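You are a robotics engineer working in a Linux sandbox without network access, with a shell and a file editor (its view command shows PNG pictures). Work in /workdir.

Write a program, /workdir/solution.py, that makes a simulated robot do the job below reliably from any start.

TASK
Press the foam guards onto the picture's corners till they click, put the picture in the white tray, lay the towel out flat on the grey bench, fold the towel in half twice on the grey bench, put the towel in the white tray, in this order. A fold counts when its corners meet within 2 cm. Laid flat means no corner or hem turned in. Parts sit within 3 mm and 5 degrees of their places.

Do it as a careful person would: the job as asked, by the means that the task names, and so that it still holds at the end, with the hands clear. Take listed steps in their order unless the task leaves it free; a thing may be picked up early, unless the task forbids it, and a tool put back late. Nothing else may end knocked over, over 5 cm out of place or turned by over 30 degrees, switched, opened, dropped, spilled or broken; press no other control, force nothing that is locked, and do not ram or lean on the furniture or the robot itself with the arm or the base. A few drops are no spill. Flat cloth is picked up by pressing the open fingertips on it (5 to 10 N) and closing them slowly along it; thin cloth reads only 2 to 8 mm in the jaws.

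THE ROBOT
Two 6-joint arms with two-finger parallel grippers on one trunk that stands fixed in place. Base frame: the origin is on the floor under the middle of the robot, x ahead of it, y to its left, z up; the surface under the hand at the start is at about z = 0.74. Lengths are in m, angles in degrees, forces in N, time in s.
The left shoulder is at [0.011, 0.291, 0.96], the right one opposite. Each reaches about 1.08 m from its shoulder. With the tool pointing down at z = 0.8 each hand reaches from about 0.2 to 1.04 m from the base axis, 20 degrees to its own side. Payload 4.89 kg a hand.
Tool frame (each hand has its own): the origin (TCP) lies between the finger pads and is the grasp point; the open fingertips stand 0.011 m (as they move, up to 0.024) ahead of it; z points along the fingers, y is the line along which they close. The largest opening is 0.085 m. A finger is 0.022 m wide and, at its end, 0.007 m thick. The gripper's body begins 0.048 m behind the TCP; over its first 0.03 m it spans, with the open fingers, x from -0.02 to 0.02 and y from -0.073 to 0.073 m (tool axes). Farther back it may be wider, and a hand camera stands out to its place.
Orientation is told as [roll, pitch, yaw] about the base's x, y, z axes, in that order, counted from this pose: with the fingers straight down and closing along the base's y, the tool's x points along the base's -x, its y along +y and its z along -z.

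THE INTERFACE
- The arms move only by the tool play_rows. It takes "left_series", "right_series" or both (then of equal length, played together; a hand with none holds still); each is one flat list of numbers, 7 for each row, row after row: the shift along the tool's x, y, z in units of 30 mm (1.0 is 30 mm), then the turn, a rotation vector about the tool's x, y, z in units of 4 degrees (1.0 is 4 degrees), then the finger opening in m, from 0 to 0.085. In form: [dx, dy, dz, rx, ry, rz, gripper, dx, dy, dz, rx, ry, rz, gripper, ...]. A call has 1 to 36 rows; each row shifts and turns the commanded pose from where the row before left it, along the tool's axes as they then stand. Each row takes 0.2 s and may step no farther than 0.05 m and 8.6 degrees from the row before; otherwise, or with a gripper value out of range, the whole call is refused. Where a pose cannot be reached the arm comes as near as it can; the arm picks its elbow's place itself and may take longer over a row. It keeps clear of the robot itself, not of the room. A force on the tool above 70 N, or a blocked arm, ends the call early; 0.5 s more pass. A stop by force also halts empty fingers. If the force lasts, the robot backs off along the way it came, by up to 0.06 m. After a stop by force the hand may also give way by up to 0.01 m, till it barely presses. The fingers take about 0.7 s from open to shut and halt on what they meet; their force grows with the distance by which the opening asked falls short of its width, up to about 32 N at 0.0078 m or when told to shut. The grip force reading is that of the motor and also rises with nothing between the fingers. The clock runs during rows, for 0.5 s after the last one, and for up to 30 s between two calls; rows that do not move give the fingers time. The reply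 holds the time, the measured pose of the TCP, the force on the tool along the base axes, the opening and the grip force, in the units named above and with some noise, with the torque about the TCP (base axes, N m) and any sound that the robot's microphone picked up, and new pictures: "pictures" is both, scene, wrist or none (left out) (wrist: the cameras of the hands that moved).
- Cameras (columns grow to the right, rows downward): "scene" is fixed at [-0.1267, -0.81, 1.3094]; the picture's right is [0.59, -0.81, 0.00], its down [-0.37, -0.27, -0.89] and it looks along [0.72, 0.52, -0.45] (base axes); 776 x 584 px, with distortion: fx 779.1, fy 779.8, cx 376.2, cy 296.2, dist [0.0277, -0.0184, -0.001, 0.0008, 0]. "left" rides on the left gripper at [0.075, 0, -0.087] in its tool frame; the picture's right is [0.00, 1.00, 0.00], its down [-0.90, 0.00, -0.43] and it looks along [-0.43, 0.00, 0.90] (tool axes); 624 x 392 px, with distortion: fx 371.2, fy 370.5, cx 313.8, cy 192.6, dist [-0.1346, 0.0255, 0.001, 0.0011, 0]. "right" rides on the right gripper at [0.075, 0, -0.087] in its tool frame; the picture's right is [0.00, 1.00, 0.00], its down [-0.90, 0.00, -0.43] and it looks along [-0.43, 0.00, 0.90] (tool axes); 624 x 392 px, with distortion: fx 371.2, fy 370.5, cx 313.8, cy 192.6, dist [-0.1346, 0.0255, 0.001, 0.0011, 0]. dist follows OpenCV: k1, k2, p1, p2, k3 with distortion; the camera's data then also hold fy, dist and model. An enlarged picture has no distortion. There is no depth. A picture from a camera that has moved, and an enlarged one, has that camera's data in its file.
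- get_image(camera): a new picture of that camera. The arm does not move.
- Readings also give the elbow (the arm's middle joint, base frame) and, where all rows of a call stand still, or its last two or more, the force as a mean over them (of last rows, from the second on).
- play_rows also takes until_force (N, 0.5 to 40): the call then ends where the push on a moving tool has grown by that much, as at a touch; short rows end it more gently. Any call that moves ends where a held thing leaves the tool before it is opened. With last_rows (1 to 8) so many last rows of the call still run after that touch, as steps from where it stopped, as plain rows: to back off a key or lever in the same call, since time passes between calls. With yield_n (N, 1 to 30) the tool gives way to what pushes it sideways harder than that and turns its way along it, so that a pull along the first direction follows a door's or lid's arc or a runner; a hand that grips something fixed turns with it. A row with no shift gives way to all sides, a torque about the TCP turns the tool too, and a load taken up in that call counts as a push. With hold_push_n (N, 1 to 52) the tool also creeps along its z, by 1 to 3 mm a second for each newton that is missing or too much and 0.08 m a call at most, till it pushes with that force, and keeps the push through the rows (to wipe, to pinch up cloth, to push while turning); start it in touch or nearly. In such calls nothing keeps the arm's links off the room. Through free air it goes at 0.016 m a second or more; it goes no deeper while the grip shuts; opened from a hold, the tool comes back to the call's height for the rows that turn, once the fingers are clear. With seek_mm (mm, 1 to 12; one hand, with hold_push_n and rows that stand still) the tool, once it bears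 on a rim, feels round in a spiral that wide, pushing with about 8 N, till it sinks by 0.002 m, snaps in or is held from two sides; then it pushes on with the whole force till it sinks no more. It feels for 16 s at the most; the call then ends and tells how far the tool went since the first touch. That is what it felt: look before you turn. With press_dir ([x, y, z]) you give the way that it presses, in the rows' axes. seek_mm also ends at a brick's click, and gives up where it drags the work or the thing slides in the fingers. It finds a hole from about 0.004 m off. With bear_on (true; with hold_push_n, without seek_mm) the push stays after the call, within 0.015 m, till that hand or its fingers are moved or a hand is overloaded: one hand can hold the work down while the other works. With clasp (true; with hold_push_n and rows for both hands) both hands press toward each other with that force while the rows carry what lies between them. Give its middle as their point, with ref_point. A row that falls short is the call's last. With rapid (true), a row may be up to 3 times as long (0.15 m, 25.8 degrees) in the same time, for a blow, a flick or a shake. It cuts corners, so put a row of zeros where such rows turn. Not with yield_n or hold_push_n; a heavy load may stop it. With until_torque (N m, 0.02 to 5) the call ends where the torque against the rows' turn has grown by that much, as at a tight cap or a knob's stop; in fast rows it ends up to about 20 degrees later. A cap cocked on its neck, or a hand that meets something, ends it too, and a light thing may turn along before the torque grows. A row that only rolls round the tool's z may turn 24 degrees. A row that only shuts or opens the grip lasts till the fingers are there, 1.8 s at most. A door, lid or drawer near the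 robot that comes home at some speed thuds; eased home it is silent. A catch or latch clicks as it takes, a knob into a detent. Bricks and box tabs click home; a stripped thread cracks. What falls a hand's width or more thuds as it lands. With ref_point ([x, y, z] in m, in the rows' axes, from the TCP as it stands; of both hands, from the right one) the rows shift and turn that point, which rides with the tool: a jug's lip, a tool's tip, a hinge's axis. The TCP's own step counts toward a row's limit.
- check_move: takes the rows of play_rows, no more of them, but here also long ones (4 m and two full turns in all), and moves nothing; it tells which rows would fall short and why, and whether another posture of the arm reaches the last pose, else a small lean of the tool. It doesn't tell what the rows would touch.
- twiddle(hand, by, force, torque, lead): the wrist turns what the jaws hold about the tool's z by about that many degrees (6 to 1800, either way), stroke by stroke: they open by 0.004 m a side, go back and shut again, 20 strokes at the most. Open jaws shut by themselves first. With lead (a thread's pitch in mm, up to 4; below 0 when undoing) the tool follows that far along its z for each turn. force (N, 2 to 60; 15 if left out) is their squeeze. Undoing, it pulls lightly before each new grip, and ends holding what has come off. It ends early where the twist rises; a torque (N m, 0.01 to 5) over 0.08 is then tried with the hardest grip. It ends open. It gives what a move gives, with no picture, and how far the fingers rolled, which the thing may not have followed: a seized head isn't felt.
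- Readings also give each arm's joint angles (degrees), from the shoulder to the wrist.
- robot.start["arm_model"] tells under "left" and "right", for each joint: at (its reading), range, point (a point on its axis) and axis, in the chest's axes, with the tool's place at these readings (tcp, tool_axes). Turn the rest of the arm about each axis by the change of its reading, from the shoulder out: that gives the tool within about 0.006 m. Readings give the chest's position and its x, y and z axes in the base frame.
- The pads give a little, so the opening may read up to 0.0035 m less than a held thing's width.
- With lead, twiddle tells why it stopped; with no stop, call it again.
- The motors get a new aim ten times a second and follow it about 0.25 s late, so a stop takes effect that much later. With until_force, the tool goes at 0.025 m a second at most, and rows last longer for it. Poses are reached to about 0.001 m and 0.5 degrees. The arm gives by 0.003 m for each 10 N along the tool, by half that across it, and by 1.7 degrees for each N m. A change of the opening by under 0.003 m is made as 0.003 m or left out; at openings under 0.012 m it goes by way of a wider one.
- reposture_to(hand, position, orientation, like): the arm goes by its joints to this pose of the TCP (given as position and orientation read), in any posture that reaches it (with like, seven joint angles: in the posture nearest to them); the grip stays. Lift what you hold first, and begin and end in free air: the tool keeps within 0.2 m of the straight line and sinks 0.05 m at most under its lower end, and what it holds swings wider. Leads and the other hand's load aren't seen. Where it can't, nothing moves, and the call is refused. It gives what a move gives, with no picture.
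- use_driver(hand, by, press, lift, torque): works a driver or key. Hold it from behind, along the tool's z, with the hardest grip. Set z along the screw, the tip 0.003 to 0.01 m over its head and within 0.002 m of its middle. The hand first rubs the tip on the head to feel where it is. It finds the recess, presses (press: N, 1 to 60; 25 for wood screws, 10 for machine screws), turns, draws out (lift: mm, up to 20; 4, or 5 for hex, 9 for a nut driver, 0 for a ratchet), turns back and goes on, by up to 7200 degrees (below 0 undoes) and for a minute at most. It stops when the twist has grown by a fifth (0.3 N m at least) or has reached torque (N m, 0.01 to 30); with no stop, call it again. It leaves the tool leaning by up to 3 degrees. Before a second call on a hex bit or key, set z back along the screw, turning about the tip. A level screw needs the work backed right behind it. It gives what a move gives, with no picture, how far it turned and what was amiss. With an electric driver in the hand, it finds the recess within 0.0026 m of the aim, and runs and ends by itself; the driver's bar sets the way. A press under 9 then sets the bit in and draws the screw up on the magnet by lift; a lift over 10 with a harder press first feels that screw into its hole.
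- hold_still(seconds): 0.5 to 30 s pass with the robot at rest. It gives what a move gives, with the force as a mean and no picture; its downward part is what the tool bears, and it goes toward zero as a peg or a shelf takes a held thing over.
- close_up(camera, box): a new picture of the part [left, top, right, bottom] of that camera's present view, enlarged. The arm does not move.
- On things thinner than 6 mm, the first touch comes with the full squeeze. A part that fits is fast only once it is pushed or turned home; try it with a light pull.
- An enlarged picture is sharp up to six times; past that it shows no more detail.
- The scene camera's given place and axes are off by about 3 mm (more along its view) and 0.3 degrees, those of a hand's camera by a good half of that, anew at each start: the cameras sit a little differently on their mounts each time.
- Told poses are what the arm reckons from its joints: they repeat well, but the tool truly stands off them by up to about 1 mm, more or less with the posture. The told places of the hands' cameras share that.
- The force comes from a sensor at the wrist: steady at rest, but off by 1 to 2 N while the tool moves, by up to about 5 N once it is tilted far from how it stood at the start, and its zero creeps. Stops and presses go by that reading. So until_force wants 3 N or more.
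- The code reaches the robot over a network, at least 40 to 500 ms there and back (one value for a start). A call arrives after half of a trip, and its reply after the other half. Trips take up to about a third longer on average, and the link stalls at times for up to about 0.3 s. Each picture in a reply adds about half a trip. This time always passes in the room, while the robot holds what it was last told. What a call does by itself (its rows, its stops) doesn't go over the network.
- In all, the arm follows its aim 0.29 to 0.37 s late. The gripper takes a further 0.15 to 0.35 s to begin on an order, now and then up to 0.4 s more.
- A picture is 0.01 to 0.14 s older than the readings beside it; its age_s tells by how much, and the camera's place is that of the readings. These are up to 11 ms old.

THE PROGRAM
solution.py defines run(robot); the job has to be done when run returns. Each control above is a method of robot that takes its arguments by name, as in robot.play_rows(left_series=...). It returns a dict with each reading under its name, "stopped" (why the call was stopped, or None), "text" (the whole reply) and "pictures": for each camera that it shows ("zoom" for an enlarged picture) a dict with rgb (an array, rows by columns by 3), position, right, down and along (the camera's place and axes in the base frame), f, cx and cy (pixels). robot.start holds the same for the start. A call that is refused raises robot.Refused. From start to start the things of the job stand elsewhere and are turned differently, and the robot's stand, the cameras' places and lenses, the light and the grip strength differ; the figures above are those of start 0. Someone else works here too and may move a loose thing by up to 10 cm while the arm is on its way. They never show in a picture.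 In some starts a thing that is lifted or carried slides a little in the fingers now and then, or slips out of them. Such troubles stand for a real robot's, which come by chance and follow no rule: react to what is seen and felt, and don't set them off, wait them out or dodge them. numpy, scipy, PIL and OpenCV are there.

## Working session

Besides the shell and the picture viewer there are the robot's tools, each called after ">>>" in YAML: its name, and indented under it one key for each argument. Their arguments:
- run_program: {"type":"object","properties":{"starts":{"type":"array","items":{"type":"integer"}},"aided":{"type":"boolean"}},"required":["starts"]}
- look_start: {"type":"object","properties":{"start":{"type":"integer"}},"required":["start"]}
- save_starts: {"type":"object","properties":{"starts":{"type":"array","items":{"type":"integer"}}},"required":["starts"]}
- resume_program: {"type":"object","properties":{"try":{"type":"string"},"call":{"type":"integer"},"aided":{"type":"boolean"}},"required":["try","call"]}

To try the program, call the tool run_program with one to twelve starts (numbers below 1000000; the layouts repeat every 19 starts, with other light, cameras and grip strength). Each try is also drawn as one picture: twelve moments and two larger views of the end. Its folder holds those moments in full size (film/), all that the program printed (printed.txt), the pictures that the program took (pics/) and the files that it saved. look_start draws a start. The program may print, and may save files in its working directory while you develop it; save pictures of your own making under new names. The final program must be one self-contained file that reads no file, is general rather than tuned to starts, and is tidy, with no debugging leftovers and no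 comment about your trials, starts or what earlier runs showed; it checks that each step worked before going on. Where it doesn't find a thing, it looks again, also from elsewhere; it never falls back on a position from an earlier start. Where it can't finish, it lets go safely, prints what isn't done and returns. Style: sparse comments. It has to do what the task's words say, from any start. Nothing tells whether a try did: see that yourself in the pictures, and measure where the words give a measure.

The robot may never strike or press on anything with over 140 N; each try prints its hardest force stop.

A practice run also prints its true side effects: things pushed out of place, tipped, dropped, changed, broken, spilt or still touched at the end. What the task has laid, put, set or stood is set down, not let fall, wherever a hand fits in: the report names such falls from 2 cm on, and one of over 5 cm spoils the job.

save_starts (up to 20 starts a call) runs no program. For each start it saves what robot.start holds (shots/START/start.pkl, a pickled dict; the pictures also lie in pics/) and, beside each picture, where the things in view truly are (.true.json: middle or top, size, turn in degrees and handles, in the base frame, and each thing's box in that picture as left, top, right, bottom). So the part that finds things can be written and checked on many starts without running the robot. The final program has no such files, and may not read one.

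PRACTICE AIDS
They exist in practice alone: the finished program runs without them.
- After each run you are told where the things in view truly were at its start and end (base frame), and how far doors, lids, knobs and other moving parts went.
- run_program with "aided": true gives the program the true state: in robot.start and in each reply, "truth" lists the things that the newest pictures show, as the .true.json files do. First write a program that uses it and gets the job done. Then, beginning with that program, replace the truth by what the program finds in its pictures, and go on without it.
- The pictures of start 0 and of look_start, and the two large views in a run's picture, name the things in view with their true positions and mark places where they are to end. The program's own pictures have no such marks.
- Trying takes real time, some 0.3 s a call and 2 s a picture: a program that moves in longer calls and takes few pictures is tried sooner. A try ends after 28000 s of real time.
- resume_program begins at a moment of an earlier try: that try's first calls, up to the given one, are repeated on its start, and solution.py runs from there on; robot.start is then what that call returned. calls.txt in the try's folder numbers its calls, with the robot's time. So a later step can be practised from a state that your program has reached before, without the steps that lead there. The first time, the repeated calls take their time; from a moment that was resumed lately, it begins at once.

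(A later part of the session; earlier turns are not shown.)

```bash
cd /workdir; cat dev/base.py dev/debug.py dev/rig.py dev/cloth.py
```

```text
import itertools
import math
from collections import namedtuple

import cv2
import numpy as np
from scipy.ndimage import distance_transform_edt, gaussian_filter1d, map_coordinates, minimum_filter1d
from scipy.spatial.transform import Rotation as Rot

HOME = np.diag([-1.0, 1.0, -1.0])
X, Y, UP = np.eye(3)
OPEN = 0.085
HANDS = ('left', 'right')
SIDE = {'left': 1.0, 'right': -1.0}
OTHER = {'left': 'right', 'right': 'left'}
LENS = np.array([0.075, 0, -0.087])


def unit(v):
    v = np.asarray(v, float)
    return v / (np.linalg.norm(v) + 1e-12)


def wrap(a, period=360.0):
    return (a + period / 2) % period - period / 2


def heading(a):
    return np.array([math.cos(math.radians(a)), math.sin(math.radians(a)), 0.0])


def bearing(v):
    return math.degrees(math.atan2(v[1], v[0]))


def turn(axis, a):
    return Rot.from_rotvec(unit(axis) * math.radians(a)).as_matrix()


def down(yaw, pitch=0.0, roll=0.0):
    return Rot.from_euler('xyz', [roll, pitch, yaw], degrees=True).as_matrix() @ HOME


def tilt(R, way, angle):
    """Leans the tool so that the fingers point partly along the way."""
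    return turn(np.cross(way, UP), angle) @ R


def at(p, z):
    return np.array([p[0], p[1], z], float)


def apart(a, b):
    return math.hypot(a[0] - b[0], a[1] - b[1])


def lean_and_yaw(R):
    axis = np.cross(-UP, R[:, 2])
    lean = unit(axis) * math.atan2(np.linalg.norm(axis), -R[2, 2])
    return lean, bearing(Rot.from_rotvec(-lean).apply(-R[:, 0]))
import json, time
np.set_printoptions(suppress=True, linewidth=200, legacy='1.25')
KNOWN = {}
def log(*a):
    with open('log.txt', 'a') as f: print('%6.1f' % KNOWN.get('t', 0), *a, file=f)
def absorb(r):
    KNOWN['t'] = r['t']; names = {}
    for t in r.get('truth') or []:
        t = dict(t)
        if t['name'] == 'picture board' and 'centre' not in t: t['centre'] = t['top']
        t.setdefault('centre', t.get('top')); names.setdefault(t['name'], []).append(t)
    KNOWN.update(names)
    if names:
        with open('truth.jsonl', 'a') as f: f.write(json.dumps({'t': r['t'], 'n': KNOWN.get('n', 0), 'truth': r['truth']}) + '\n')
def trace(g, way, options):
    r = g.last; KNOWN['n'] = KNOWN.get('n', 0) + 1; absorb(r)
    extra = ' | '.join(l for l in r['text'].split('\n') if not l.startswith(('left_', 'right_', 'chest', 't:', 'left joints', 'right joints', 'stops so far', 'picture', 'truth', 'hardest press')))
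    if extra and not ('until_force' in options and 'as much as was asked' in extra and 'heard' not in extra): log('  !', KNOWN['n'], extra[:230])
def miss(g, name, p, per=180):
    if name not in KNOWN: return '-'
    t = min(KNOWN[name], key=lambda t: apart(t['centre'], p)); c = t['centre']
    return '(%.1f %.1f %.1f)' % ((p[0] - c[0]) * 1000, (p[1] - c[1]) * 1000, wrap(p[2] - t['yaw'], per))
def fact(g, name):
    return [{k: v for k, v in t.items() if k in ('centre', 'yaw', 'tilt', 'foot_top_z')} for t in KNOWN.get(name, [])]
def mm(v): return (np.asarray(v)[..., :2] * 1000).round().astype(int).tolist()
def own():
    return np.array(KNOWN['towel'][0]['own_corners']) if 'towel' in KNOWN else np.zeros((4, 3))
def towel_fact():
    if 'towel' not in KNOWN: return '-'
    t = KNOWN['towel'][0]; return 'open %.2f top %.3f' % (t['lies_open'], t['top_z'])
def spread(yaw=0):
    C = own(); k = np.argsort(C[:, 2]); return 'SPREAD %.0f' % (1000 * max(apart(a, b) for a in C for b in C)), 'REL', (((C[[1, 0, 3]] - C[2]) @ turn(UP, yaw)) * 1000).round().astype(int).tolist()
def nearguard(p):
    return min(KNOWN['corner guard'], key=lambda t: apart(t['centre'], p)) if 'corner guard' in KNOWN else None
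def inhand(g, side):
    p, R = g.measured('left'); t = nearguard(p)
    if t is None: return '-'
    return 'inhand %s' % ((((np.array(t['centre']) - p) @ R) - (0.007, 0, GUARD_GRIP + 0.0095)) * 1000).round().astype(int).tolist()
def trueseat(frame, k):
    t = KNOWN['picture'][0]; return seat(np.array([*t['centre'][:2], frame[2] + wrap(t['yaw'] - frame[2], 180)]), k)
def seatmiss(frame, k):
    return mm(seat(frame, k) - trueseat(frame, k)) if 'picture' in KNOWN else '-'
def truemiss(k, frame):
    if 'picture' not in KNOWN: return '-'
    s = trueseat(frame, k); t = nearguard(s); return 'true', mm(np.array(t['centre']) - s), round(1000 * (t['centre'][2] - 0.773))
def stack(g): return ((own()[[2, 1, 0, 3]] - g.tip('right')) @ g.rot['right'] * 1000).round().astype(int).tolist()
def note(tag, **v):
    v = {k: np.asarray(x).tolist() if x is not None else None for k, x in v.items()}
    with open('data.jsonl', 'a') as f: f.write(json.dumps(dict(v, tag=tag, t=KNOWN['t'], own=own().tolist(), pic=KNOWN.get('n', 0))) + '\n')
def ids(corners): KNOWN['ids'] = [int(np.linalg.norm(own() - corners[k], axis=1).argmin()) for k in (3, 2, 1, 0)]; return KNOWN['ids']
def rel(yaw):
    C = own()[KNOWN.get('ids', [0, 1, 2, 3])]; return 'SPREAD %.0f' % (1000 * max(apart(a, b) for a in C for b in C)), mm((C[1:] - C[0]) @ turn(UP, yaw))


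class Rig:
    """Plays straight moves for one or both hands and keeps track of the commanded poses."""

    def __init__(self, robot):
        self.robot = robot
        self.last = robot.start
        self.front = 0.2
        self.grip = {h: OPEN for h in HANDS}
        self.pos, self.rot, self.heard, self.cut = {}, {}, '', False
        for h in HANDS:
            self.pos[h], self.rot[h] = self.measured(h)

    def measured(self, h):
        o = self.last[h + '_orientation']
        return np.array(self.last[h + '_position'], float), down(o[2], o[1], o[0])

    def gap(self, h):
        return self.last[h + '_finger_gap']

    def squeeze(self, h):
        return self.last[h + '_finger_force']

    def force(self, h):
        return np.array(self.last[h + '_force'], float)

    def follow(self, h, slack):
        p, R = self.measured(h)
        push = -self.force(h) @ R[:, 2]
        if push > 3:
            p = p + 0.0003 * push * R[:, 2]
        if np.linalg.norm(p - self.pos[h]) > slack:
            self.pos[h] = p
        if Rot.from_matrix(R.T @ self.rot[h]).magnitude() > 8 * slack:
            self.rot[h] = R

    def path(self, legs, step):
        """A leg maps hands to (position, rotation, opening), None for no change, and may give 'rows' and 'step'."""
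        hands = [h for h in HANDS if any(h in leg for leg in legs)]
        way = {h: [(self.pos[h], self.rot[h], self.grip[h])] for h in hands}
        for leg in legs:
            n, spans = leg.get('rows', 1), {}
            for h in hands:
                p, R, _ = way[h][-1]
                q, S, grip = (a if b is None else b for a, b in zip(way[h][-1], (*leg.get(h, ()), None, None, None)))
                (lean, yaw), (lean1, yaw1) = lean_and_yaw(R), lean_and_yaw(S)
                roll = last_joint(h, q, S) - last_joint(h, p, R)
                spin = wrap(yaw1 - yaw)
                if abs(spin) > 30:
                    spin = roll + wrap(spin - roll)
                spans[h] = (p, q - p, lean, lean1 - lean, yaw, spin, grip)
                angle = math.degrees(np.linalg.norm(lean1 - lean))
                angle = math.sqrt(angle ** 2 + spin ** 2 + angle * abs(spin))
                n = max(n, math.ceil(np.linalg.norm(q - p) / leg.get('step', step)), math.ceil(angle / 8.0))
            for h, (p, dp, lean, dlean, yaw, spin, grip) in spans.items():
                for t in np.arange(1, n + 1) / n:
                    way[h].append((p + t * dp, Rot.from_rotvec(lean + t * dlean).as_matrix() @ down(yaw + t * spin), grip))
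        return way

    def go(self, *legs, step=0.045, pictures='none', **options):
        way = self.path(legs, step)
        total = len(next(iter(way.values()))) - 1
        for i in range(0, total, 36):
            end, series = min(i + 36, total), {}
            for h, poses in way.items():
                series[h + '_series'] = [
                    float(x) for (p, R, _), (q, S, grip) in zip(poses[i:end], poses[i + 1:end + 1])
                    for x in (*(R.T @ (q - p) / 0.03), *(Rot.from_matrix(R.T @ S).as_rotvec(degrees=True) / 4), grip)]
            self.last = self.robot.play_rows(pictures=pictures if end == total else 'none', **series, **options)
            self.heard += self.last['text']
            trace(self, way, options)  #D
            self.cut = bool(self.last['stopped']) or 'out of reach' in self.last['text']
            for h in way:
                self.pos[h], self.rot[h], self.grip[h] = way[h][end]
                self.follow(h, 0.0 if self.cut else 0.001 if 'hold_push_n' in options else 0.002)
            if self.cut:
                break
        return self.last

    def move(self, h, *way, **options):
        return self.go(*[{h: w} for w in way], **options)

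    def room(self, way):
        """The least margin along the poses to the arms' reach, wrist stops, own bases, the room and each other."""
        margin, links = 1.0, {}
        for h in HANDS:
            poses = way.get(h, [(self.pos[h], self.rot[h])])
            spare, roll, links[h] = arm_shape(h, np.array([w[0] for w in poses]), np.array([w[1] for w in poses]))
            if h in way:
                own = min(capsule_gap(a, b).min() for a in links[h][:2] for b in links[h][4:])
                margin = min(margin, spare.min() - 0.002, (173 - np.abs(roll).max()) / 1000, own - 0.055,
                             *(headroom(link, self.front) - 0.008 for link in links[h][3:]))
        return min(margin, min(capsule_gap(a, b).min() for a in links['left'] for b in links['right']) - 0.005)

    def ease(self, h, *poses):
        """The margin of one arm at these poses while the other is parked."""
        return self.room({h: poses, OTHER[h]: [PARK[OTHER[h]]]})

    def travel(self, goals, height=0.89, **options):
        """Goes up, over and down to the goals by the first route on which the arms have room."""
        rise = {h: (at(self.pos[h], max(self.pos[h][2], height)),) for h in HANDS if self.pos[h][2] < height and h in goals}
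        over = {h: (at(p, max(p[2], height)), *rest) for h, (p, *rest) in goals.items()}
        aside = [leg for h in HANDS if h not in goals for leg in ({h: (at(self.pos[h], max(self.pos[h][2], 0.95)),)}, {h: PARK[h]})]
        midway = {h: (at((0.52, 0.3 * SIDE[h]), over[h][0][2]), None, *goals[h][2:]) for h in goals}
        singly = [{h: over[h]} for h in goals]
        routes = [[over], aside[:1] + [dict(over, **aside[1])] if aside else singly, aside + singly[::-1],
                  aside + [midway, over], aside + [midway] + singly, aside + [midway] + singly[::-1]]
        best = (-9, None)
        for route in routes:
            legs = [rise] * bool(rise) + route + [goals] * any(p[2] < height for p, *_ in goals.values())
            margin = self.room({h: poses[1:] for h, poses in self.path(legs, 0.045).items()})
            if margin > best[0] + 0.003:
                best = (margin, legs)
            if best[0] >= 0:
                break
        if best[0] < 0: log('tight route %.3f' % best[0], {h: goals[h][0].round(2) for h in goals})  #D
        return self.go(*best[1], *[{h: () for h in goals}] * ('pictures' in options), **options)
TOWEL_SIZE, LAYER = (0.295, 0.414), 0.0055
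STRIPE, STRIPE_PITCH, SELVAGE = 0.0162, 0.07, 0.0008
FIRST_STRIPE = {'cream': 0.074, 'red': 0.0595}
HEM_BANDS = {'cream': ((0.003, 0.012, 1), (0.022, 0.062, 0), (0.074, 0.082, 1)),
             'red': ((0.004, 0.045, 0), (0.057, 0.066, 1), (0.078, 0.09, 0))}
Tip = namedtuple('Tip', 'point run ahead behind doubt hem')


def disc(radius, res):
    return cv2.getStructuringElement(cv2.MORPH_ELLIPSE, (2 * round(radius / res) + 1,) * 2)


class Cloth:
    """The towel as seen from above: its mask, its cream stripes and its outline, which runs anticlockwise."""

    STEP = 0.002

    def __init__(self, views, centre, half, z):
        self.chart = chart = Chart(views, centre, half, 0.0015, z)
        red, self.seen = chart.draw('red')
        red = cv2.morphologyEx(np.uint8(red > 0.5), cv2.MORPH_OPEN, disc(0.003, chart.res))
        banded = cv2.morphologyEx(red, cv2.MORPH_CLOSE, disc(0.012, chart.res))
        count, labels, stats, _ = cv2.connectedComponentsWithStats(banded)
        self.found = count > 1 and stats[1:, 4].max() * chart.res ** 2 > 0.008
        if not self.found:
            return
        self.red = red * (labels == 1 + np.argmax(stats[1:, 4]))
        self.cream = self.adjoining(chart.draw('cream')[0] > 0.5, chart.draw('light')[0], banded)
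        whole = cv2.morphologyEx(self.red | self.cream, cv2.MORPH_CLOSE, disc(0.0045, chart.res))
        whole = cv2.morphologyEx(whole, cv2.MORPH_OPEN, disc(0.003, chart.res))
        contour = max(cv2.findContours(whole, cv2.RETR_EXTERNAL, cv2.CHAIN_APPROX_NONE)[0], key=cv2.contourArea)
        self.mask = cv2.drawContours(np.zeros_like(whole), [contour], -1, 1, -1)
        self.cream *= self.mask
        self.area = self.mask.sum() * chart.res ** 2
        self.centre = chart.P[self.mask > 0].mean(0)
        hidden = chart.point(contour[cv2.erode(self.seen, np.ones((7, 7)), borderValue=0)[contour[:, 0, 1], contour[:, 0, 0]] == 0, 0, ::-1])
        self.hidden = hidden[len(hidden) // 2] if len(hidden) > 3 else None
        ring = gaussian_filter1d(chart.point(contour[:, 0, ::-1]), 1.2, axis=0, mode='wrap')
        if np.cross(ring, np.roll(ring, -1, 0))[:, 2].sum() < 0:
            ring = ring[::-1]
        run = np.r_[0, np.cumsum(np.linalg.norm(np.diff(ring, axis=0), axis=1))]
        self.outline = np.stack([np.interp(np.arange(0, run[-1], self.STEP), run, c) for c in ring.T], 1)

    def adjoining(self, pale, light, banded):
        """The pale cells between red bands, or next to one and lighter than the bench beyond."""
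        cells, nearest = distance_transform_edt(self.red == 0, return_indices=True)
        way = (np.indices(pale.shape) - nearest) / np.maximum(cells, 1)
        beyond = map_coordinates(light, nearest + way * 0.026 / self.chart.res, order=0, mode='nearest')
        pale = pale & ((banded > 0) | (light > 1.07 * beyond)) & (cells * self.chart.res < STRIPE + 0.005)
        return np.uint8(pale & pale[tuple(np.int32(np.round(nearest + way * np.minimum(cells, 4))))] & (self.red == 0))

    def along(self, i, start, end):
        steps = np.arange(round(abs(start) / self.STEP), round(abs(end) / self.STEP) + 1) * int(np.sign(end))
        return self.outline[(i + steps) % len(self.outline)]

    def likeness(self, point, hem, side, bands):
        """How well the stripes by a point match those by a corner with its hem that way."""
        shares = []
        for start, end, pale in bands:
            P = point + np.linspace(0.006, 0.055, 10)[:, None, None] * hem + np.linspace(start, end, 6)[:, None] * side
            shares.append(map_coordinates(self.cream if pale else self.red, self.chart.pixels(P).T[::-1], order=0).mean())
        return np.mean(shares) / 2 + min(shares) / 2

    def tips(self):
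        """Where the outline is pointed, each place with the doubt that it is a corner of the towel and not of a fold."""
        k, found = round(0.03 / self.STEP), []
        ahead, behind = np.roll(self.outline, -k, 0) - self.outline, np.roll(self.outline, k, 0) - self.outline
        angles = np.degrees(np.arctan2(np.cross(ahead, behind)[:, 2], np.sum(ahead * behind, 1))) % 360
        for i in np.flatnonzero((angles == minimum_filter1d(angles, 2 * k + 1, mode='wrap')) & (angles < 150)):
            point, ways = self.outline[i], [unit(np.diff(self.along(i, s * 0.008, s * 0.045), axis=0).sum(0)) for s in (1, -1)]
            angle = (bearing(ways[1]) - bearing(ways[0])) % 360
            like, hem = max((self.likeness(point, *ways[::way], bands), hem) for hem, bands in HEM_BANDS.items() for way in (1, -1))
            pale = self.cream[(np.linalg.norm(self.chart.P - point, axis=-1) < 0.034) & (self.mask > 0)].mean()
            by_stripes, by_shape = 1.5 * (1 - like) + abs(angle - 88) / 70, 0.45 + 3 * pale + max(angle - 95, 0) / 100
            found.append(Tip(point, i * self.STEP, *ways, *min((by_stripes, hem), (by_shape, 'red'))))
        return found

    def edges(self):
        """Pairs of tips that may be the ends of an edge, in the outline's order, each with a cost; short hems cost least."""
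        pairs, girth = [], len(self.outline) * self.STEP
        for first, second in itertools.permutations(self.tips(), 2):
            span, run = apart(first.point, second.point), (second.run - first.run) % girth
            long = first.hem != second.hem
            if span > 0.12 and run < girth / 2:
                misfit = 20 * max(span - TOWEL_SIZE[long] - 0.015, 0) + 3 * abs(run - TOWEL_SIZE[long]) + 5 * max(0.2 - span, 0)
                pairs.append((first.doubt + second.doubt + misfit + 0.25 * long, first, second))
        return pairs

    def corners(self):
        """The outline's four corners (near right, far right, far left, near left), and how much of each is missing."""
        found, missing = [], []
        yaw = wrap(cv2.minAreaRect(np.float32(self.outline[:, :2]))[2], 90)
        for slant in (-135, -45, 45, 135):
            i = np.argmax(self.outline @ heading(yaw + slant))
            lines = []
            for sign in (1, -1):
                dx, dy, x, y = cv2.fitLine(np.float32(self.along(i, sign * 0.008, sign * 0.05)[:, :2]), cv2.DIST_HUBER, 0.001, 1e-4, 1e-4)[:, 0]
                inward = np.array([-dy, dx]) * np.sign(np.array([-dy, dx]) @ (self.centre[:2] - (x, y)))
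                lines.append((inward, inward @ (x, y) + SELVAGE))
            (n, c), (m, d) = lines
            square = abs(n @ m) < 0.45
            corner = at(np.linalg.solve([n, m], [c, d]), self.chart.z) if square else self.outline[i]
            found.append(corner)
            missing.append(apart(corner, self.outline[i]) if square else 0.03)
        return np.array(found), np.array(missing)

    def hems(self, corners):
        """The colours of the flat towel's near and far hem."""
        along = unit(corners[1] - corners[0])
        left = np.cross(UP, along)
        ways = ((left, along), (left, -along), (-left, -along), (-left, along))
        return max(itertools.permutations(HEM_BANDS), key=lambda hems: sum(
            self.likeness(corner, *way, HEM_BANDS[hem]) for corner, way, hem in zip(corners, ways, hems + hems[::-1])))

    def top_corner(self, corner, along, out, hem, z):
        """The top layer's corner near a corner of the outline, from where its first two stripes end; along runs down the side edge."""
        res, ends, first = 0.0005, [], FIRST_STRIPE[hem]
        for middle in (first, first + STRIPE_PITCH):
            s, t = middle + np.arange(-0.05, 0.05, res), np.arange(-0.07, 0.025, res)
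            P = at(corner, z) + s[:, None, None] * along + t[:, None] * out
            red = self.chart.draw('red', P=P)[0]
            pale = cv2.blur(1 - red, (round(0.016 / res), round(STRIPE / res)))[30:-30]
            (i, j), (m, n) = [(30 + pale[:, k].argmax(), k) for k in (20, 70)]
            if min(pale[i - 30, j], pale[m - 30, n]) < 0.6:
                return None
            rows = m + (np.arange(n, len(t)) - n) * (m - i) / (n - j)
            lines = [map_coordinates(red, [rows + d / res, np.arange(n, len(t))], order=1) > 0.5 for d in (-0.005, -0.002, 0.002, 0.005, -0.013, 0.013)]
            runs = [np.argmax(np.r_[line != (k >= 4), True]) for k, line in enumerate(lines)]
            end = min(sorted(runs[:4])[0], max(runs[4:]), len(rows) - 1)
            ends.append(at(corner, z) + (s[0] + res * rows[end]) * along + (t[n + end] - SELVAGE) * out)
        return ends[0] + first * unit(unit(ends[0] - ends[1]) - 2 * along)

    def flat(self):
        """The corners if the towel lies square and open, with no corner or hem turned in."""
        corners, missing = self.corners()
        lengths = np.array([apart(corners[k], corners[k - 1]) for k in range(4)])
        error = lengths - np.tile(TOWEL_SIZE, 2)
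        log('flat?', 'area %.4f' % self.area, (error * 1000).round(), (missing * 1000).round(), mm(corners[:, None] - own()[np.linalg.norm(corners[:, None] - own(), axis=-1).argmin(1)][:, None]), towel_fact())  #D
        return corners if self.area > 0.117 and missing.max() < 0.0065 and -0.016 < error.min() and error.max() < 0.012 else None
```

```bash
cd /workdir; cat dev/rigid.py
```

```text
class Unfinished(Exception):
    pass


def seat(frame, k):
    """The pose of a guard on the frame's corner k."""
    corner = -(oblong(*FRAME_SIZE) - oblong(0.037, 0.037))[k]
    return np.array([*place(frame, corner)[:2], frame[2] + 90 * k])


def beyond(pose, size, P):
    """How far points lie outside an oblong thing."""
    return (np.abs(local(pose, P)) - np.array(size) / 2).max(-1)


def bar_grips(frame):
    """Tool poses over the middles of the frame's long bars."""
    return [(place(frame, (0, side * (FRAME_SIZE[1] - BAR) / 2), 0.8), down(frame[2] + flip)) for side in (1, -1) for flip in (0, 180)]


class Packer(Scout):
    """The steps with the board, the guards and the picture."""

    def overlook(self, x, slant, spread=0.0):
        self.travel({h: eye(np.array([x, (0.285 + spread) * SIDE[h] - 0.135, BENCH]), 0.54, 0, slant) for h in HANDS}, pictures='wrist')
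        return [self.view(h) for h in HANDS]

    def survey(self):
        """Finds the bench's front edge first, since the shelf over the bench limits the later views."""
        views = []
        for x, spread in ((0.36, 0), (0.4, 0.12)):
            views += self.overlook(x, -2, spread)
            front = find_front(views)
            if front is not None:
                break
        else:
            raise Unfinished('the bench was not found')
        self.front = front
        for depth, slant, spread in ((0.42, 18, 0), (0.25, 8, 0.12), (0.5, 26, 0.2)):
            views += self.overlook(front + depth, slant, spread)
            self.tray = find_tray(views, (0.6, -0.45), (0.4, 0.45))
            self.frame = find_frame(views, (0.6, 0.05), (0.4, 0.5))
            self.board = None if self.frame is None else find_board(views, self.frame, 0.3, front)
            self.towel = Cloth(views, (0.6, -0.1), (0.45, 0.45), BENCH + 0.01)
            if self.tray is not None and self.board is not None and self.towel.found:
                self.plan_lane()
                log('survey', len(views), 'front %.3f' % front, fact(self, 'grey bench'), miss(self, 'white tray', self.tray), miss(self, 'picture', self.frame), miss(self, 'picture board', self.board))  #D
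                return
        raise Unfinished('the board, the picture, the towel and the tray were not all found')

    def ground(self, p):
        """The height of what lies under p."""
        if beyond(self.tray, TRAY_SIZE, p) < 0:
            return TRAY_FLOOR
        return BOARD_TOP if beyond(self.board, BOARD_SIZE, p) < 0 else BENCH

    def locate_frame(self, h, aside=0.0):
        """Looks at the picture from above, or from that far toward the board's middle."""
        foot, yaw = self.ground(self.frame), lean_and_yaw(self.rot[h])[1]
        spot = at(self.frame, foot) + aside * unit(at(self.board - self.frame, 0))
        for rise, half, yaw in ((0.3, 0.14, yaw + wrap(self.frame[2] - yaw, 180)), (0.45, 0.3, 0), (0.5, 0.45, 90 * SIDE[h])):
            view = self.look(h, spot, rise, yaw)
            frame = find_frame([view], self.frame, half, foot)
            if frame is not None:
                frame[2] = self.frame[2] + wrap(frame[2] - self.frame[2], 180)
                shifted, self.frame = apart(frame, self.frame) > 0.025, frame
                if shifted and foot == TRAY_FLOOR:
                    self.locate_tray()
                elif shifted:
                    self.locate_board(self.board)
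                return self.locate_frame(h, aside) if shifted or self.ground(frame) != foot else view
        raise Unfinished('the picture was not found')

    def grip_frame(self, h, grip):
        """Takes the frame by a long bar; grip is an index into bar_grips."""
        (p, R), foot = bar_grips(self.frame)[grip], self.ground(self.frame)
        self.travel({h: (at(p, foot + 0.1), R, 0.034)}, pictures='wrist')
        frame, agree = fit_frame([self.view(h)], self.frame, foot)
        log('bar agree %.2f' % agree, miss(self, 'picture', frame))  #D
        if agree < 0.4:
            return False
        self.frame = frame
        p, R = bar_grips(frame)[grip]
        self.move(h, (at(p, foot + 0.052), R))
        self.move(h, (at(p, foot + 0.021),), until_force=4)
        if self.pos[h][2] < foot + 0.037:
            self.move(h, (self.pos[h] + 0.002 * UP,), (None, None, 0.0))
            if abs(self.gap(h) - BAR) < 0.004:
                return True
        self.move(h, (None, None, 0.034), (at(p, foot + 0.1),))
        return False

    def plan_lane(self):
        """Chooses the strip of bench for the towel: beside the tray and in reach of both hands."""
        self.near = max(0.40, self.front + 0.035)
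        tray_side = place(self.tray, oblong(*TRAY_SIZE))[:, 1].max()
        self.lane = max(tray_side + 0.228, 0.595 - math.sqrt(max(0.885 ** 2 - (self.near + 0.155) ** 2, 0)))

    def board_shift(self, clearing):
        """The slide of the board that brings the guards' work, or else the picture, in easy reach, and may free the lane."""
        def cost(shift):
            work = [apart(p + shift, BASE['left']) for p in place(self.board, oblong(0.133, 0.25))]
            far = min(apart(p + shift, BASE['right']) for p, _ in bar_grips(self.frame)) if clearing else max(work)
            overhang = self.front + 0.09 - self.board[0] - shift[0]
            return abs(shift[0]) + np.maximum((far - 0.87, (0.325 - min(work)) * (not clearing), overhang), 0) @ (10, 5, 20)

        self.plan_lane()
        aside = max(0, self.lane + 0.20 - place(self.board, oblong(*BOARD_SIZE))[:, 1].min()) * clearing
        return min((aside * Y + dx * X for dx in np.arange(-20, 21) / 100), key=cost)

    def slide_board(self, clearing):
        """Slides the board by the picture, which sits between its stops."""
        h = 'left'
        for _ in range(5):
            shift = self.board_shift(clearing)
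            if np.linalg.norm(shift) < 0.015 or self.ground(self.frame) != BOARD_TOP:
                return
            grips = bar_grips(self.frame)
            grip = min(range(4), key=lambda k: apart(grips[k][0], self.board) + 1e-4 * abs(wrap(lean_and_yaw(grips[k][1])[1]))
                       - 20 * min(self.ease(h, grips[k], (grips[k][0] + shift, grips[k][1])), 0))
            if self.grip_frame(h, grip):
                self.home = self.board if self.home is None else self.home
                start = self.pos[h].copy()
                self.move(h, (start + shift[1] * Y - 0.001 * UP,), (start + shift - 0.001 * UP,), step=0.013)
                moved = at(self.pos[h] - start, 0)
                self.frame, self.board = self.frame + moved, self.board + moved
                self.move(h, (None, None, 0.034), (at(self.pos[h], 0.86),))
            self.locate_board(self.board)
            self.locate_frame(h)
            log('pulled', shift.round(3), 'lane %.3f %.3f' % (self.near, self.lane), miss(self, 'picture board', self.board), miss(self, 'picture', self.frame))  #D
        raise Unfinished('the board could not be slid out of the way')

    def locate_board(self, near):
        views = []
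        for rise, yaw, half in ((0.42, 0, 0.3), (0.45, 60, 0.3), (0.5, -50, 0.45)):
            views.append(self.look('left', at(near, BOARD_TOP), rise, yaw))
            board = find_board(views, near, half, self.front)
            if board is not None and apart(board, near) > 0.05 and len(views) == 1:
                near = board
            elif board is not None:
                board[2] = self.board[2] + wrap(board[2] - self.board[2], 180)
                self.board = board
                return views
        raise Unfinished('the board was not found')

    def loose_guards(self, view):
        """Looks for guards that are on no corner yet; gives each with the height of its top and the view that shows it."""
        spot = at(2 * self.board - self.frame, BOARD_TOP)
        for rise, yaw in ((0, 0), (0.3, None), (0.4, 0), (0.4, 90), (0.5, -60)):
            if rise:
                view = self.look('left', spot if yaw is None else at(self.board, BOARD_TOP), rise, yaw)
            for top in GUARD_TOPS[:3 if rise else 1]:
                guards = [(guard, top, view) for guard in find_guards([view], spot, 0.14 + rise / 2, top)
                          if all(apart(guard, seat(self.frame, k)) > 0.025 for k in self.clicked)]
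                if guards:
                    return guards
        raise Unfinished('no loose guard was found')

    def fit_guards(self):
        """Each guard goes on the corner that matches its place among the four."""
        h = 'left'
        self.uncover()
        self.slide_board(clearing=False)
        guards = self.loose_guards(self.locate_frame(h, 0.04))
        self.calibrate(h, [guard for guard, _, _ in guards], guards[0][1])
        for _ in range(10):
            guards, plans = self.loose_guards(self.locate_frame(h, 0.04)), []
            log('frame', miss(self, 'picture', self.frame), 'loose', len(guards))  #D
            for n, side in itertools.product(range(len(guards)), (0, 1)):
                strays = {k: apart(guards[n][0], self.stock(k)) for k in {0, 1, 2, 3} - self.clicked}
                corners = sorted(strays, key=strays.get)
                start, end = (self.guard_grip(pose, side) for pose in (guards[n][0], seat(self.frame, corners[0])))
                wound = abs(last_joint(h, *start)) > 170
                way = self.path([{h: start}] * (not wound) + [{h: end}], 0.03)[h]
                cost = len(way) - 20000 * min(self.ease(h, *way[1:]) - 0.008, 0) + 100 * (strays[corners[0]] > 0.025) + 150 * wound
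                plans.append((cost, n, side, corners, wound))
            _, n, side, corners, wound = min(plans)
            if wound:
                self.turn_guard(*guards[n], 1 - side)
                continue
            over = self.take_guard(*guards[n], side)
            k = None if over is None else self.set_guard(corners, side, over)
            if k is not None and self.press_guard(k):
                self.clicked.add(k)
            if len(self.clicked) == 4:
                return
        raise Unfinished('not all guards clicked on')

    def stock(self, k):
        """The place on the board's free half that matches corner k."""
        return 2 * self.board - self.frame + 0.8 * (seat(self.frame, k) - self.frame)

    @staticmethod
    def guard_grip(pose, side, z=0.8):
        """The tool pose across a guard's full width, with the camera on its inner side."""
        return place(pose, np.roll((-0.007, 0), side), z), down(pose[2] + 180 + 90 * side)

    def take_guard(self, guard, top, overview, side):
        """Grips a loose guard; gives how far the TCP then stands over its top."""
        h, sight = 'left', at(guard, top) - overview.c
        self.travel({h: (*self.guard_grip(guard, side, max(top, GUARD_TOPS[0]) + 0.065), 0.062)}, height=0.84, pictures='wrist')
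        view, fits = self.view(h), []
        for z in GUARD_TOPS:
            guess = at(overview.c + sight * (z - overview.c[2]) / sight[2], guard[2])
            pose, agree = fit_guard([view], guess, z, (0.007, 0.005, 0.003, 0.0015))
            fits.append((agree - 40 * apart(pose, guess), z, pose))
        agree, top, guard = max(fits, key=lambda fit: fit[0])
        log('guard', [round(f[0], 2) for f in fits], miss(self, 'corner guard', guard, 360))  #D
        if agree < 0.4:
            return None
        p, R = self.guard_grip(guard, side, top + GUARD_GRIP)
        self.move(h, (p + 0.017 * UP, R))
        self.move(h, (p,), until_force=5)
        if not self.cut:
            self.move(h, *[(None, None, opening) for opening in (0.05, 0.045, 0.04, 0.035, 0.031, 0.027)])
            log(' grip', self.gap(h), self.last[h + '_finger_force'], self.force(h), inhand(self, side), 'over %.1f' % (1000 * (self.measured(h)[0][2] - top - GUARD_GRIP)))  #D
            if not self.cut and self.holds_guard():
                return self.measured(h)[0][2] - top
        self.move(h, (None, None, 0.07), (p + 0.06 * UP,))
        return None

    def put_guard(self, pose, side, over):
        h, (p, R) = 'left', self.guard_grip(pose, side, 0.819)
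        self.move(h, (at(self.pos[h], 0.819),), (p, R), step=0.03)
        self.move(h, (at(p, self.ground(p) + GUARD_HEIGHT + over - 0.004),), until_force=4)
        self.move(h, (None, None, 0.07), (), (at(p, 0.86),))

    def turn_guard(self, guard, top, overview, side):
        """Turns a guard on its spot, for when the grip that suits its corner is beyond the wrist's stop."""
        over = self.take_guard(guard, top, overview, side)
        if over is not None:
            self.put_guard(guard - math.copysign(40, last_joint('left', *self.guard_grip(guard, side))) * UP, side, over)

    def holds_guard(self):
        return 0.0283 < self.gap('left') < 0.051 and self.squeeze('left') > 6

    def see_held(self, side, over):
        """The pose of the held guard, which the grip may squash, and how well the picture agrees."""
        view, (p, R) = self.view('left'), self.measured('left')
        held = at(p + 0.007 * R[:, 0], lean_and_yaw(R)[1] - 180 - 90 * side)
        return fit_guard([view], held, p[2] - over, (0.007, 0.005, 0.003, 0.0015), np.roll((1, min(self.gap('left') / 0.048, 1)), side))

    def set_guard(self, corners, side, over):
        """Carries the held guard low to the first of the corners that takes it and starts it on; gives that corner."""
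        h, foot = 'left', self.ground(self.frame)
        level = foot + FRAME_HEIGHT + GUARD_HEIGHT
        for k in corners:
            p, R = self.guard_grip(seat(self.frame, k), side, level + over + 0.004)
            self.move(h, (at(self.pos[h], 0.819),), (at(p, 0.819), R), (p,), (), (), (), step=0.03, pictures='wrist')
            for attempt in range(5):
                if self.squeeze(h) < 6:
                    self.move(h, (None, None, OPEN), (at(self.pos[h], 0.86),))
                    return None
                squashed = self.gap(h) < 0.045
                held, agree = self.see_held(side, over)
                frame, fits = fit_frame([self.view(h)], self.frame, foot)
                log(' over', k, self.gap(h), 'agree %.2f %.2f' % (agree, fits), 'over %.1f' % (1000 * (over - GUARD_GRIP)), inhand(self, side), miss(self, 'corner guard', held, 360), 'seat', seatmiss(self.frame, k), seatmiss(frame, k))  #D
                if agree < 0.4 or fits < 0.3 or apart(frame, self.frame) > 0.008 or squashed and attempt:
                    break
                goal, rest = seat(frame if attempt % 2 else self.frame, k), level + over
                spin = turn(UP, wrap(goal[2] - held[2]))
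                p, R = at(goal, rest + 0.003) + spin @ at(self.pos[h] - held, 0), spin @ self.rot[h]
                self.move(h, (p, R), (), pictures='wrist' if squashed else 'none')
                if squashed:
                    continue
                self.heard = ''
                self.move(h, (at(p, rest - 0.0085),), step=0.003, until_force=6)
                sunk = rest - self.pos[h][2]
                log(' in %.1f' % (1000 * sunk), self.force(h), truemiss(k, self.frame))  #D
                if sunk < -0.003:
                    over -= sunk
                elif sunk < 0.007:
                    self.move(h, (), (), (), hold_push_n=15, seek_mm=4)
                    log(' seek %.1f' % (1000 * (rest - self.measured(h)[0][2])), self.force(h), truemiss(k, self.frame))  #D
                if self.measured(h)[0][2] < rest - 0.005:
                    self.move(h, (None, None, 0.06), (at(self.pos[h], rest + 0.03),))
                    return k
                self.move(h, (at(p, level + over + 0.004),), (), pictures='wrist')
            if not squashed:
                break
        self.put_guard(at(self.stock(k), seat(self.frame, k)[2]), side, over)
        return None

    def press_guard(self, k):
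        """Presses a started guard home with shut fingers."""
        h, home = 'left', self.ground(self.frame) + FRAME_HEIGHT + GUARD_CAP + tip_lead(0)
        for spot in ((-0.005, -0.005), (0.006, -0.009), (-0.009, 0.006)):
            p = place(seat(self.frame, k), spot, home)
            self.move(h, (None, None, 0.0), (p + 0.03 * UP,), (p + 0.013 * UP,))
            self.move(h, (p - 0.004 * UP,), step=0.004, until_force=5)
            if self.pos[h][2] > home - 0.003:
                self.go({h: (), 'rows': 6}, hold_push_n=35)
            level = self.measured(h)[0][2] - home
            log(' press %.1f' % (1000 * level), 'snap' in self.heard, self.force(h))  #D
            self.move(h, (p + 0.03 * UP,))
            if 'snap' in self.heard and abs(level) < 0.003:
                return True
            if level > 0.0075:
                break
        return False

    def watch_tray(self):
        """Checks with the left camera that the tray is still where it was; tells if it has moved."""
        self.travel({'left': eye(at(self.tray, TRAY_RIM), 0.4, -90, 45)}, pictures='wrist')
        tray = find_tray([self.view('left')], self.tray, 0.3)
        log('watch', None if tray is None else miss(self, 'white tray', tray))  #D
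        if tray is None or apart(tray, self.tray) < 0.015:
            return False
        tray[2] = self.tray[2] + wrap(tray[2] - self.tray[2], 180)
        if self.ground(self.frame) == TRAY_FLOOR:
            self.frame = at(place(tray, local(self.tray, self.frame)), self.frame[2] + tray[2] - self.tray[2])
        self.tray = tray
        return True

    def locate_tray(self):
        views = []
        for rise, yaw in ((0.42, 0), (0.45, 70), (0.5, -50)):
            views.append(self.look('right', at(self.tray, TRAY_RIM), rise, yaw))
            tray = find_tray(views, self.tray, 0.33)
            if tray is not None:
                self.tray = at(tray, self.tray[2] + wrap(tray[2] - self.tray[2], 180))
                return views
        raise Unfinished('the tray was not found')

    def slide_tray(self, goal):
        """Slides the tray by the middle of a long wall."""
        h = 'right'

        def wall(pose, side, flip):
            return place(pose, (side * (TRAY_SIZE[0] / 2 - 0.002), 0), TRAY_RIM - 0.002), down(pose[2] + flip)

        self.tray_home = self.tray if self.tray_home is None else self.tray_home
        for _ in range(4):
            goal = at(goal, self.tray[2] + wrap(goal[2] - self.tray[2], 180))
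            if apart(self.tray, goal) < 0.008 and abs(goal[2] - self.tray[2]) < 6:
                return
            grip = max(itertools.product((1, -1), (90, -90)), key=lambda grip: min(
                self.ease(h, wall(self.tray, *grip), wall(goal, *grip)), 0.01) - 0.001 * wall(self.tray, *grip)[0][1] - 1e-6 * abs(wrap(self.tray[2] + grip[1])))
            p, R = wall(self.tray, *grip)
            self.travel({h: (p + 0.035 * UP, R, 0.03)})
            self.move(h, (p,), until_force=5)
            if not self.cut:
                self.move(h, (None, None, 0.0))
                log('wall', self.gap(h), self.force(h))  #D
                if 0.0005 < self.gap(h) < 0.01:
                    self.move(h, wall(goal, *grip), step=0.012)
                    log('slid', self.force(h))  #D
                    self.tray = goal
            self.move(h, (None, None, 0.03), (), (at(self.pos[h], 0.87),))
            self.locate_tray()
            log('tray', mm(self.tray - goal), miss(self, 'white tray', self.tray))  #D
        raise Unfinished('the tray could not be slid')

    def berth(self, flip):
        """The picture's pose in the middle of the tray."""
        return self.tray + (90 + flip) * UP

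    def box_picture(self):
        """Sets the picture down in the middle of the tray, where it will bear the towel."""
        h = 'right'
        for _ in range(4):
            self.locate_tray()
            self.locate_frame(h)
            foot = self.ground(self.frame)
            plans = []
            for grip, flip in itertools.product(range(4), (0, 180)):
                start, end = bar_grips(self.frame)[grip], bar_grips(self.berth(flip))[grip]
                rolls = last_joint(h, *start), last_joint(h, *end)
                ease = min(self.ease(h, start, end, (start[0] + 0.06 * UP, start[1])), abs(beyond(self.tray, TRAY_SIZE, start[0])) - 0.03)
                plans.append((abs(rolls[1] - rolls[0]) + abs(rolls[0]) / 4 - 20000 * min(ease - 0.01, 0), grip, flip))
            _, grip, flip = min(plans)
            if not self.grip_frame(h, grip):
                continue
            lift = self.pos[h][2] - foot
            high = TRAY_RIM + 0.045 + lift
            p, R = bar_grips(self.berth(flip))[grip]
            self.move(h, (at(self.pos[h], high),), (at(p, high), R), step=0.03)
            log('carried', self.gap(h), self.force(h), fact(self, 'picture'))  #D
            if self.gap(h) > 0.01 and self.watch_tray():
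                p, R = bar_grips(self.berth(flip))[grip]
                self.move(h, (at(p, high), R), step=0.03)
            if self.gap(h) > 0.01:
                self.move(h, (at(p, TRAY_FLOOR + lift - 0.004),), until_force=5)
                if 0.003 < self.pos[h][2] - TRAY_FLOOR - lift < 0.04:
                    self.move(h, (at(p, TRAY_FLOOR + lift),), until_force=12)
                log('set down %.1f' % (1000 * (self.pos[h][2] - lift - TRAY_FLOOR)), self.force(h))  #D
            self.frame = self.berth(flip) + at(self.pos[h] - p, 0)
            self.move(h, (None, None, 0.034), (), (at(self.pos[h], 0.86),))
            view = self.locate_frame(h)
            log('boxed', miss(self, 'picture', self.frame), fact(self, 'picture'))  #D
            if beyond(self.tray, TRAY_SIZE, place(self.frame, oblong(*FRAME_SIZE))).max() < 0:
                top, seats = TRAY_FLOOR + FRAME_HEIGHT + GUARD_CAP, [seat(self.frame, k) for k in range(4)]
                fits = [fit_guard([view], pose, top) for pose in seats]
                log('seats', [(round(agree, 2), round(1000 * apart(pose, goal), 1)) for (pose, agree), goal in zip(fits, seats)])  #D
                if any(agree < 0.4 or apart(pose, goal) > 0.004 for (pose, agree), goal in zip(fits, seats)):
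                    print('A guard does not seem to sit on its corner.')
                self.calibrate(h, seats, top)
                return
        raise Unfinished('the picture is not in the tray')

    def board_push(self, start, shift, swing=0.0):
        """The margin and the first and last tool pose of a push on the edge of the board at start, along one of its axes."""
        yaw, end, plans = bearing(shift), start + shift, []
        back = np.abs(local((0, 0, start[2]), unit(shift))) @ BOARD_SIZE / 2 + 0.011
        rim = place(end, oblong(*BOARD_SIZE) * np.array([1, 0.5, 0])[:, None, None])
        for flip, lean in itertools.product((0, 180), (0, 25)):
            first, last = [(at(pose, BENCH + 0.005 + lean / 6000) - (back + gap + lean / 8000) * heading(a) - tip_lead(OPEN) * R[:, 2], R)
                           for pose, gap, a in ((start, 0.018, yaw), (end, 0, yaw + swing)) for R in [tilt(down(a + flip), -heading(a), lean)]]
            margin = min(0.01, self.ease('left', first, last, (first[0] + 0.1 * UP, first[1])), min(first[0][0], last[0][0]) - 0.25,
                         end[0] - min(self.front + 0.07, start[0]), beyond(self.tray, TRAY_SIZE, rim).min() - 0.02, self.front + 0.62 - rim[..., 0].max())
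            plans.append((margin - 1e-6 * abs(wrap(yaw + flip)) - 1e-4 * lean, first, last))
        return max(plans, key=lambda plan: plan[0])

    def restore_board(self):
        """Pushes the board back to its place with both fingertips on an edge, in steps along its own axes."""
        h = 'left'
        for _ in range(10):
            if self.home is None:
                return
            self.locate_board(self.board)
            off, twist = local(self.board, self.home), wrap(self.home[2] - self.board[2], 180)
            log('restore', (off * 1000).round(), round(twist, 1), miss(self, 'picture board', self.board))  #D
            if np.linalg.norm(off) < 0.015 and abs(twist) < 8:
                return
            legs = [math.copysign(max(abs(d), 0.004), d) * heading(self.board[2] + 90 * axis) for axis, d in enumerate(off) if abs(d) > 0.008 or abs(twist) >= 8]
            plans = []
            for stairs, order in itertools.product((1, 2, 3), (1, -1)):
                shifts = np.array(legs[::order] * stairs) / stairs
                margins = [self.board_push(self.board + done - shift, shift)[0] for done, shift in zip(np.cumsum(shifts, 0), shifts)]
                plans.append((min(margins) + 5 * min(margins[0], 0) - 0.001 * stairs + 0.001 * np.linalg.norm(shifts[0]), shifts[0]))
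            shift = max(plans, key=lambda plan: plan[0])[1]
            margin, first, last = self.board_push(self.board, shift, np.clip(twist, -15, 15))
            if margin < -0.02:
                break
            way = unit(shift)
            self.travel({h: (first[0] + 0.025 * UP, first[1], OPEN)}, height=0.84)
            self.move(h, (first[0],), until_force=5)
            if not self.cut:
                self.move(h, (first[0] + 0.018 * way,), last, step=0.016)
                self.board = self.board + shift
            self.move(h, (self.pos[h] - 0.008 * way,), (at(self.pos[h], 0.86) - 0.008 * way,))
        raise Unfinished('the board is not back in its place')
```

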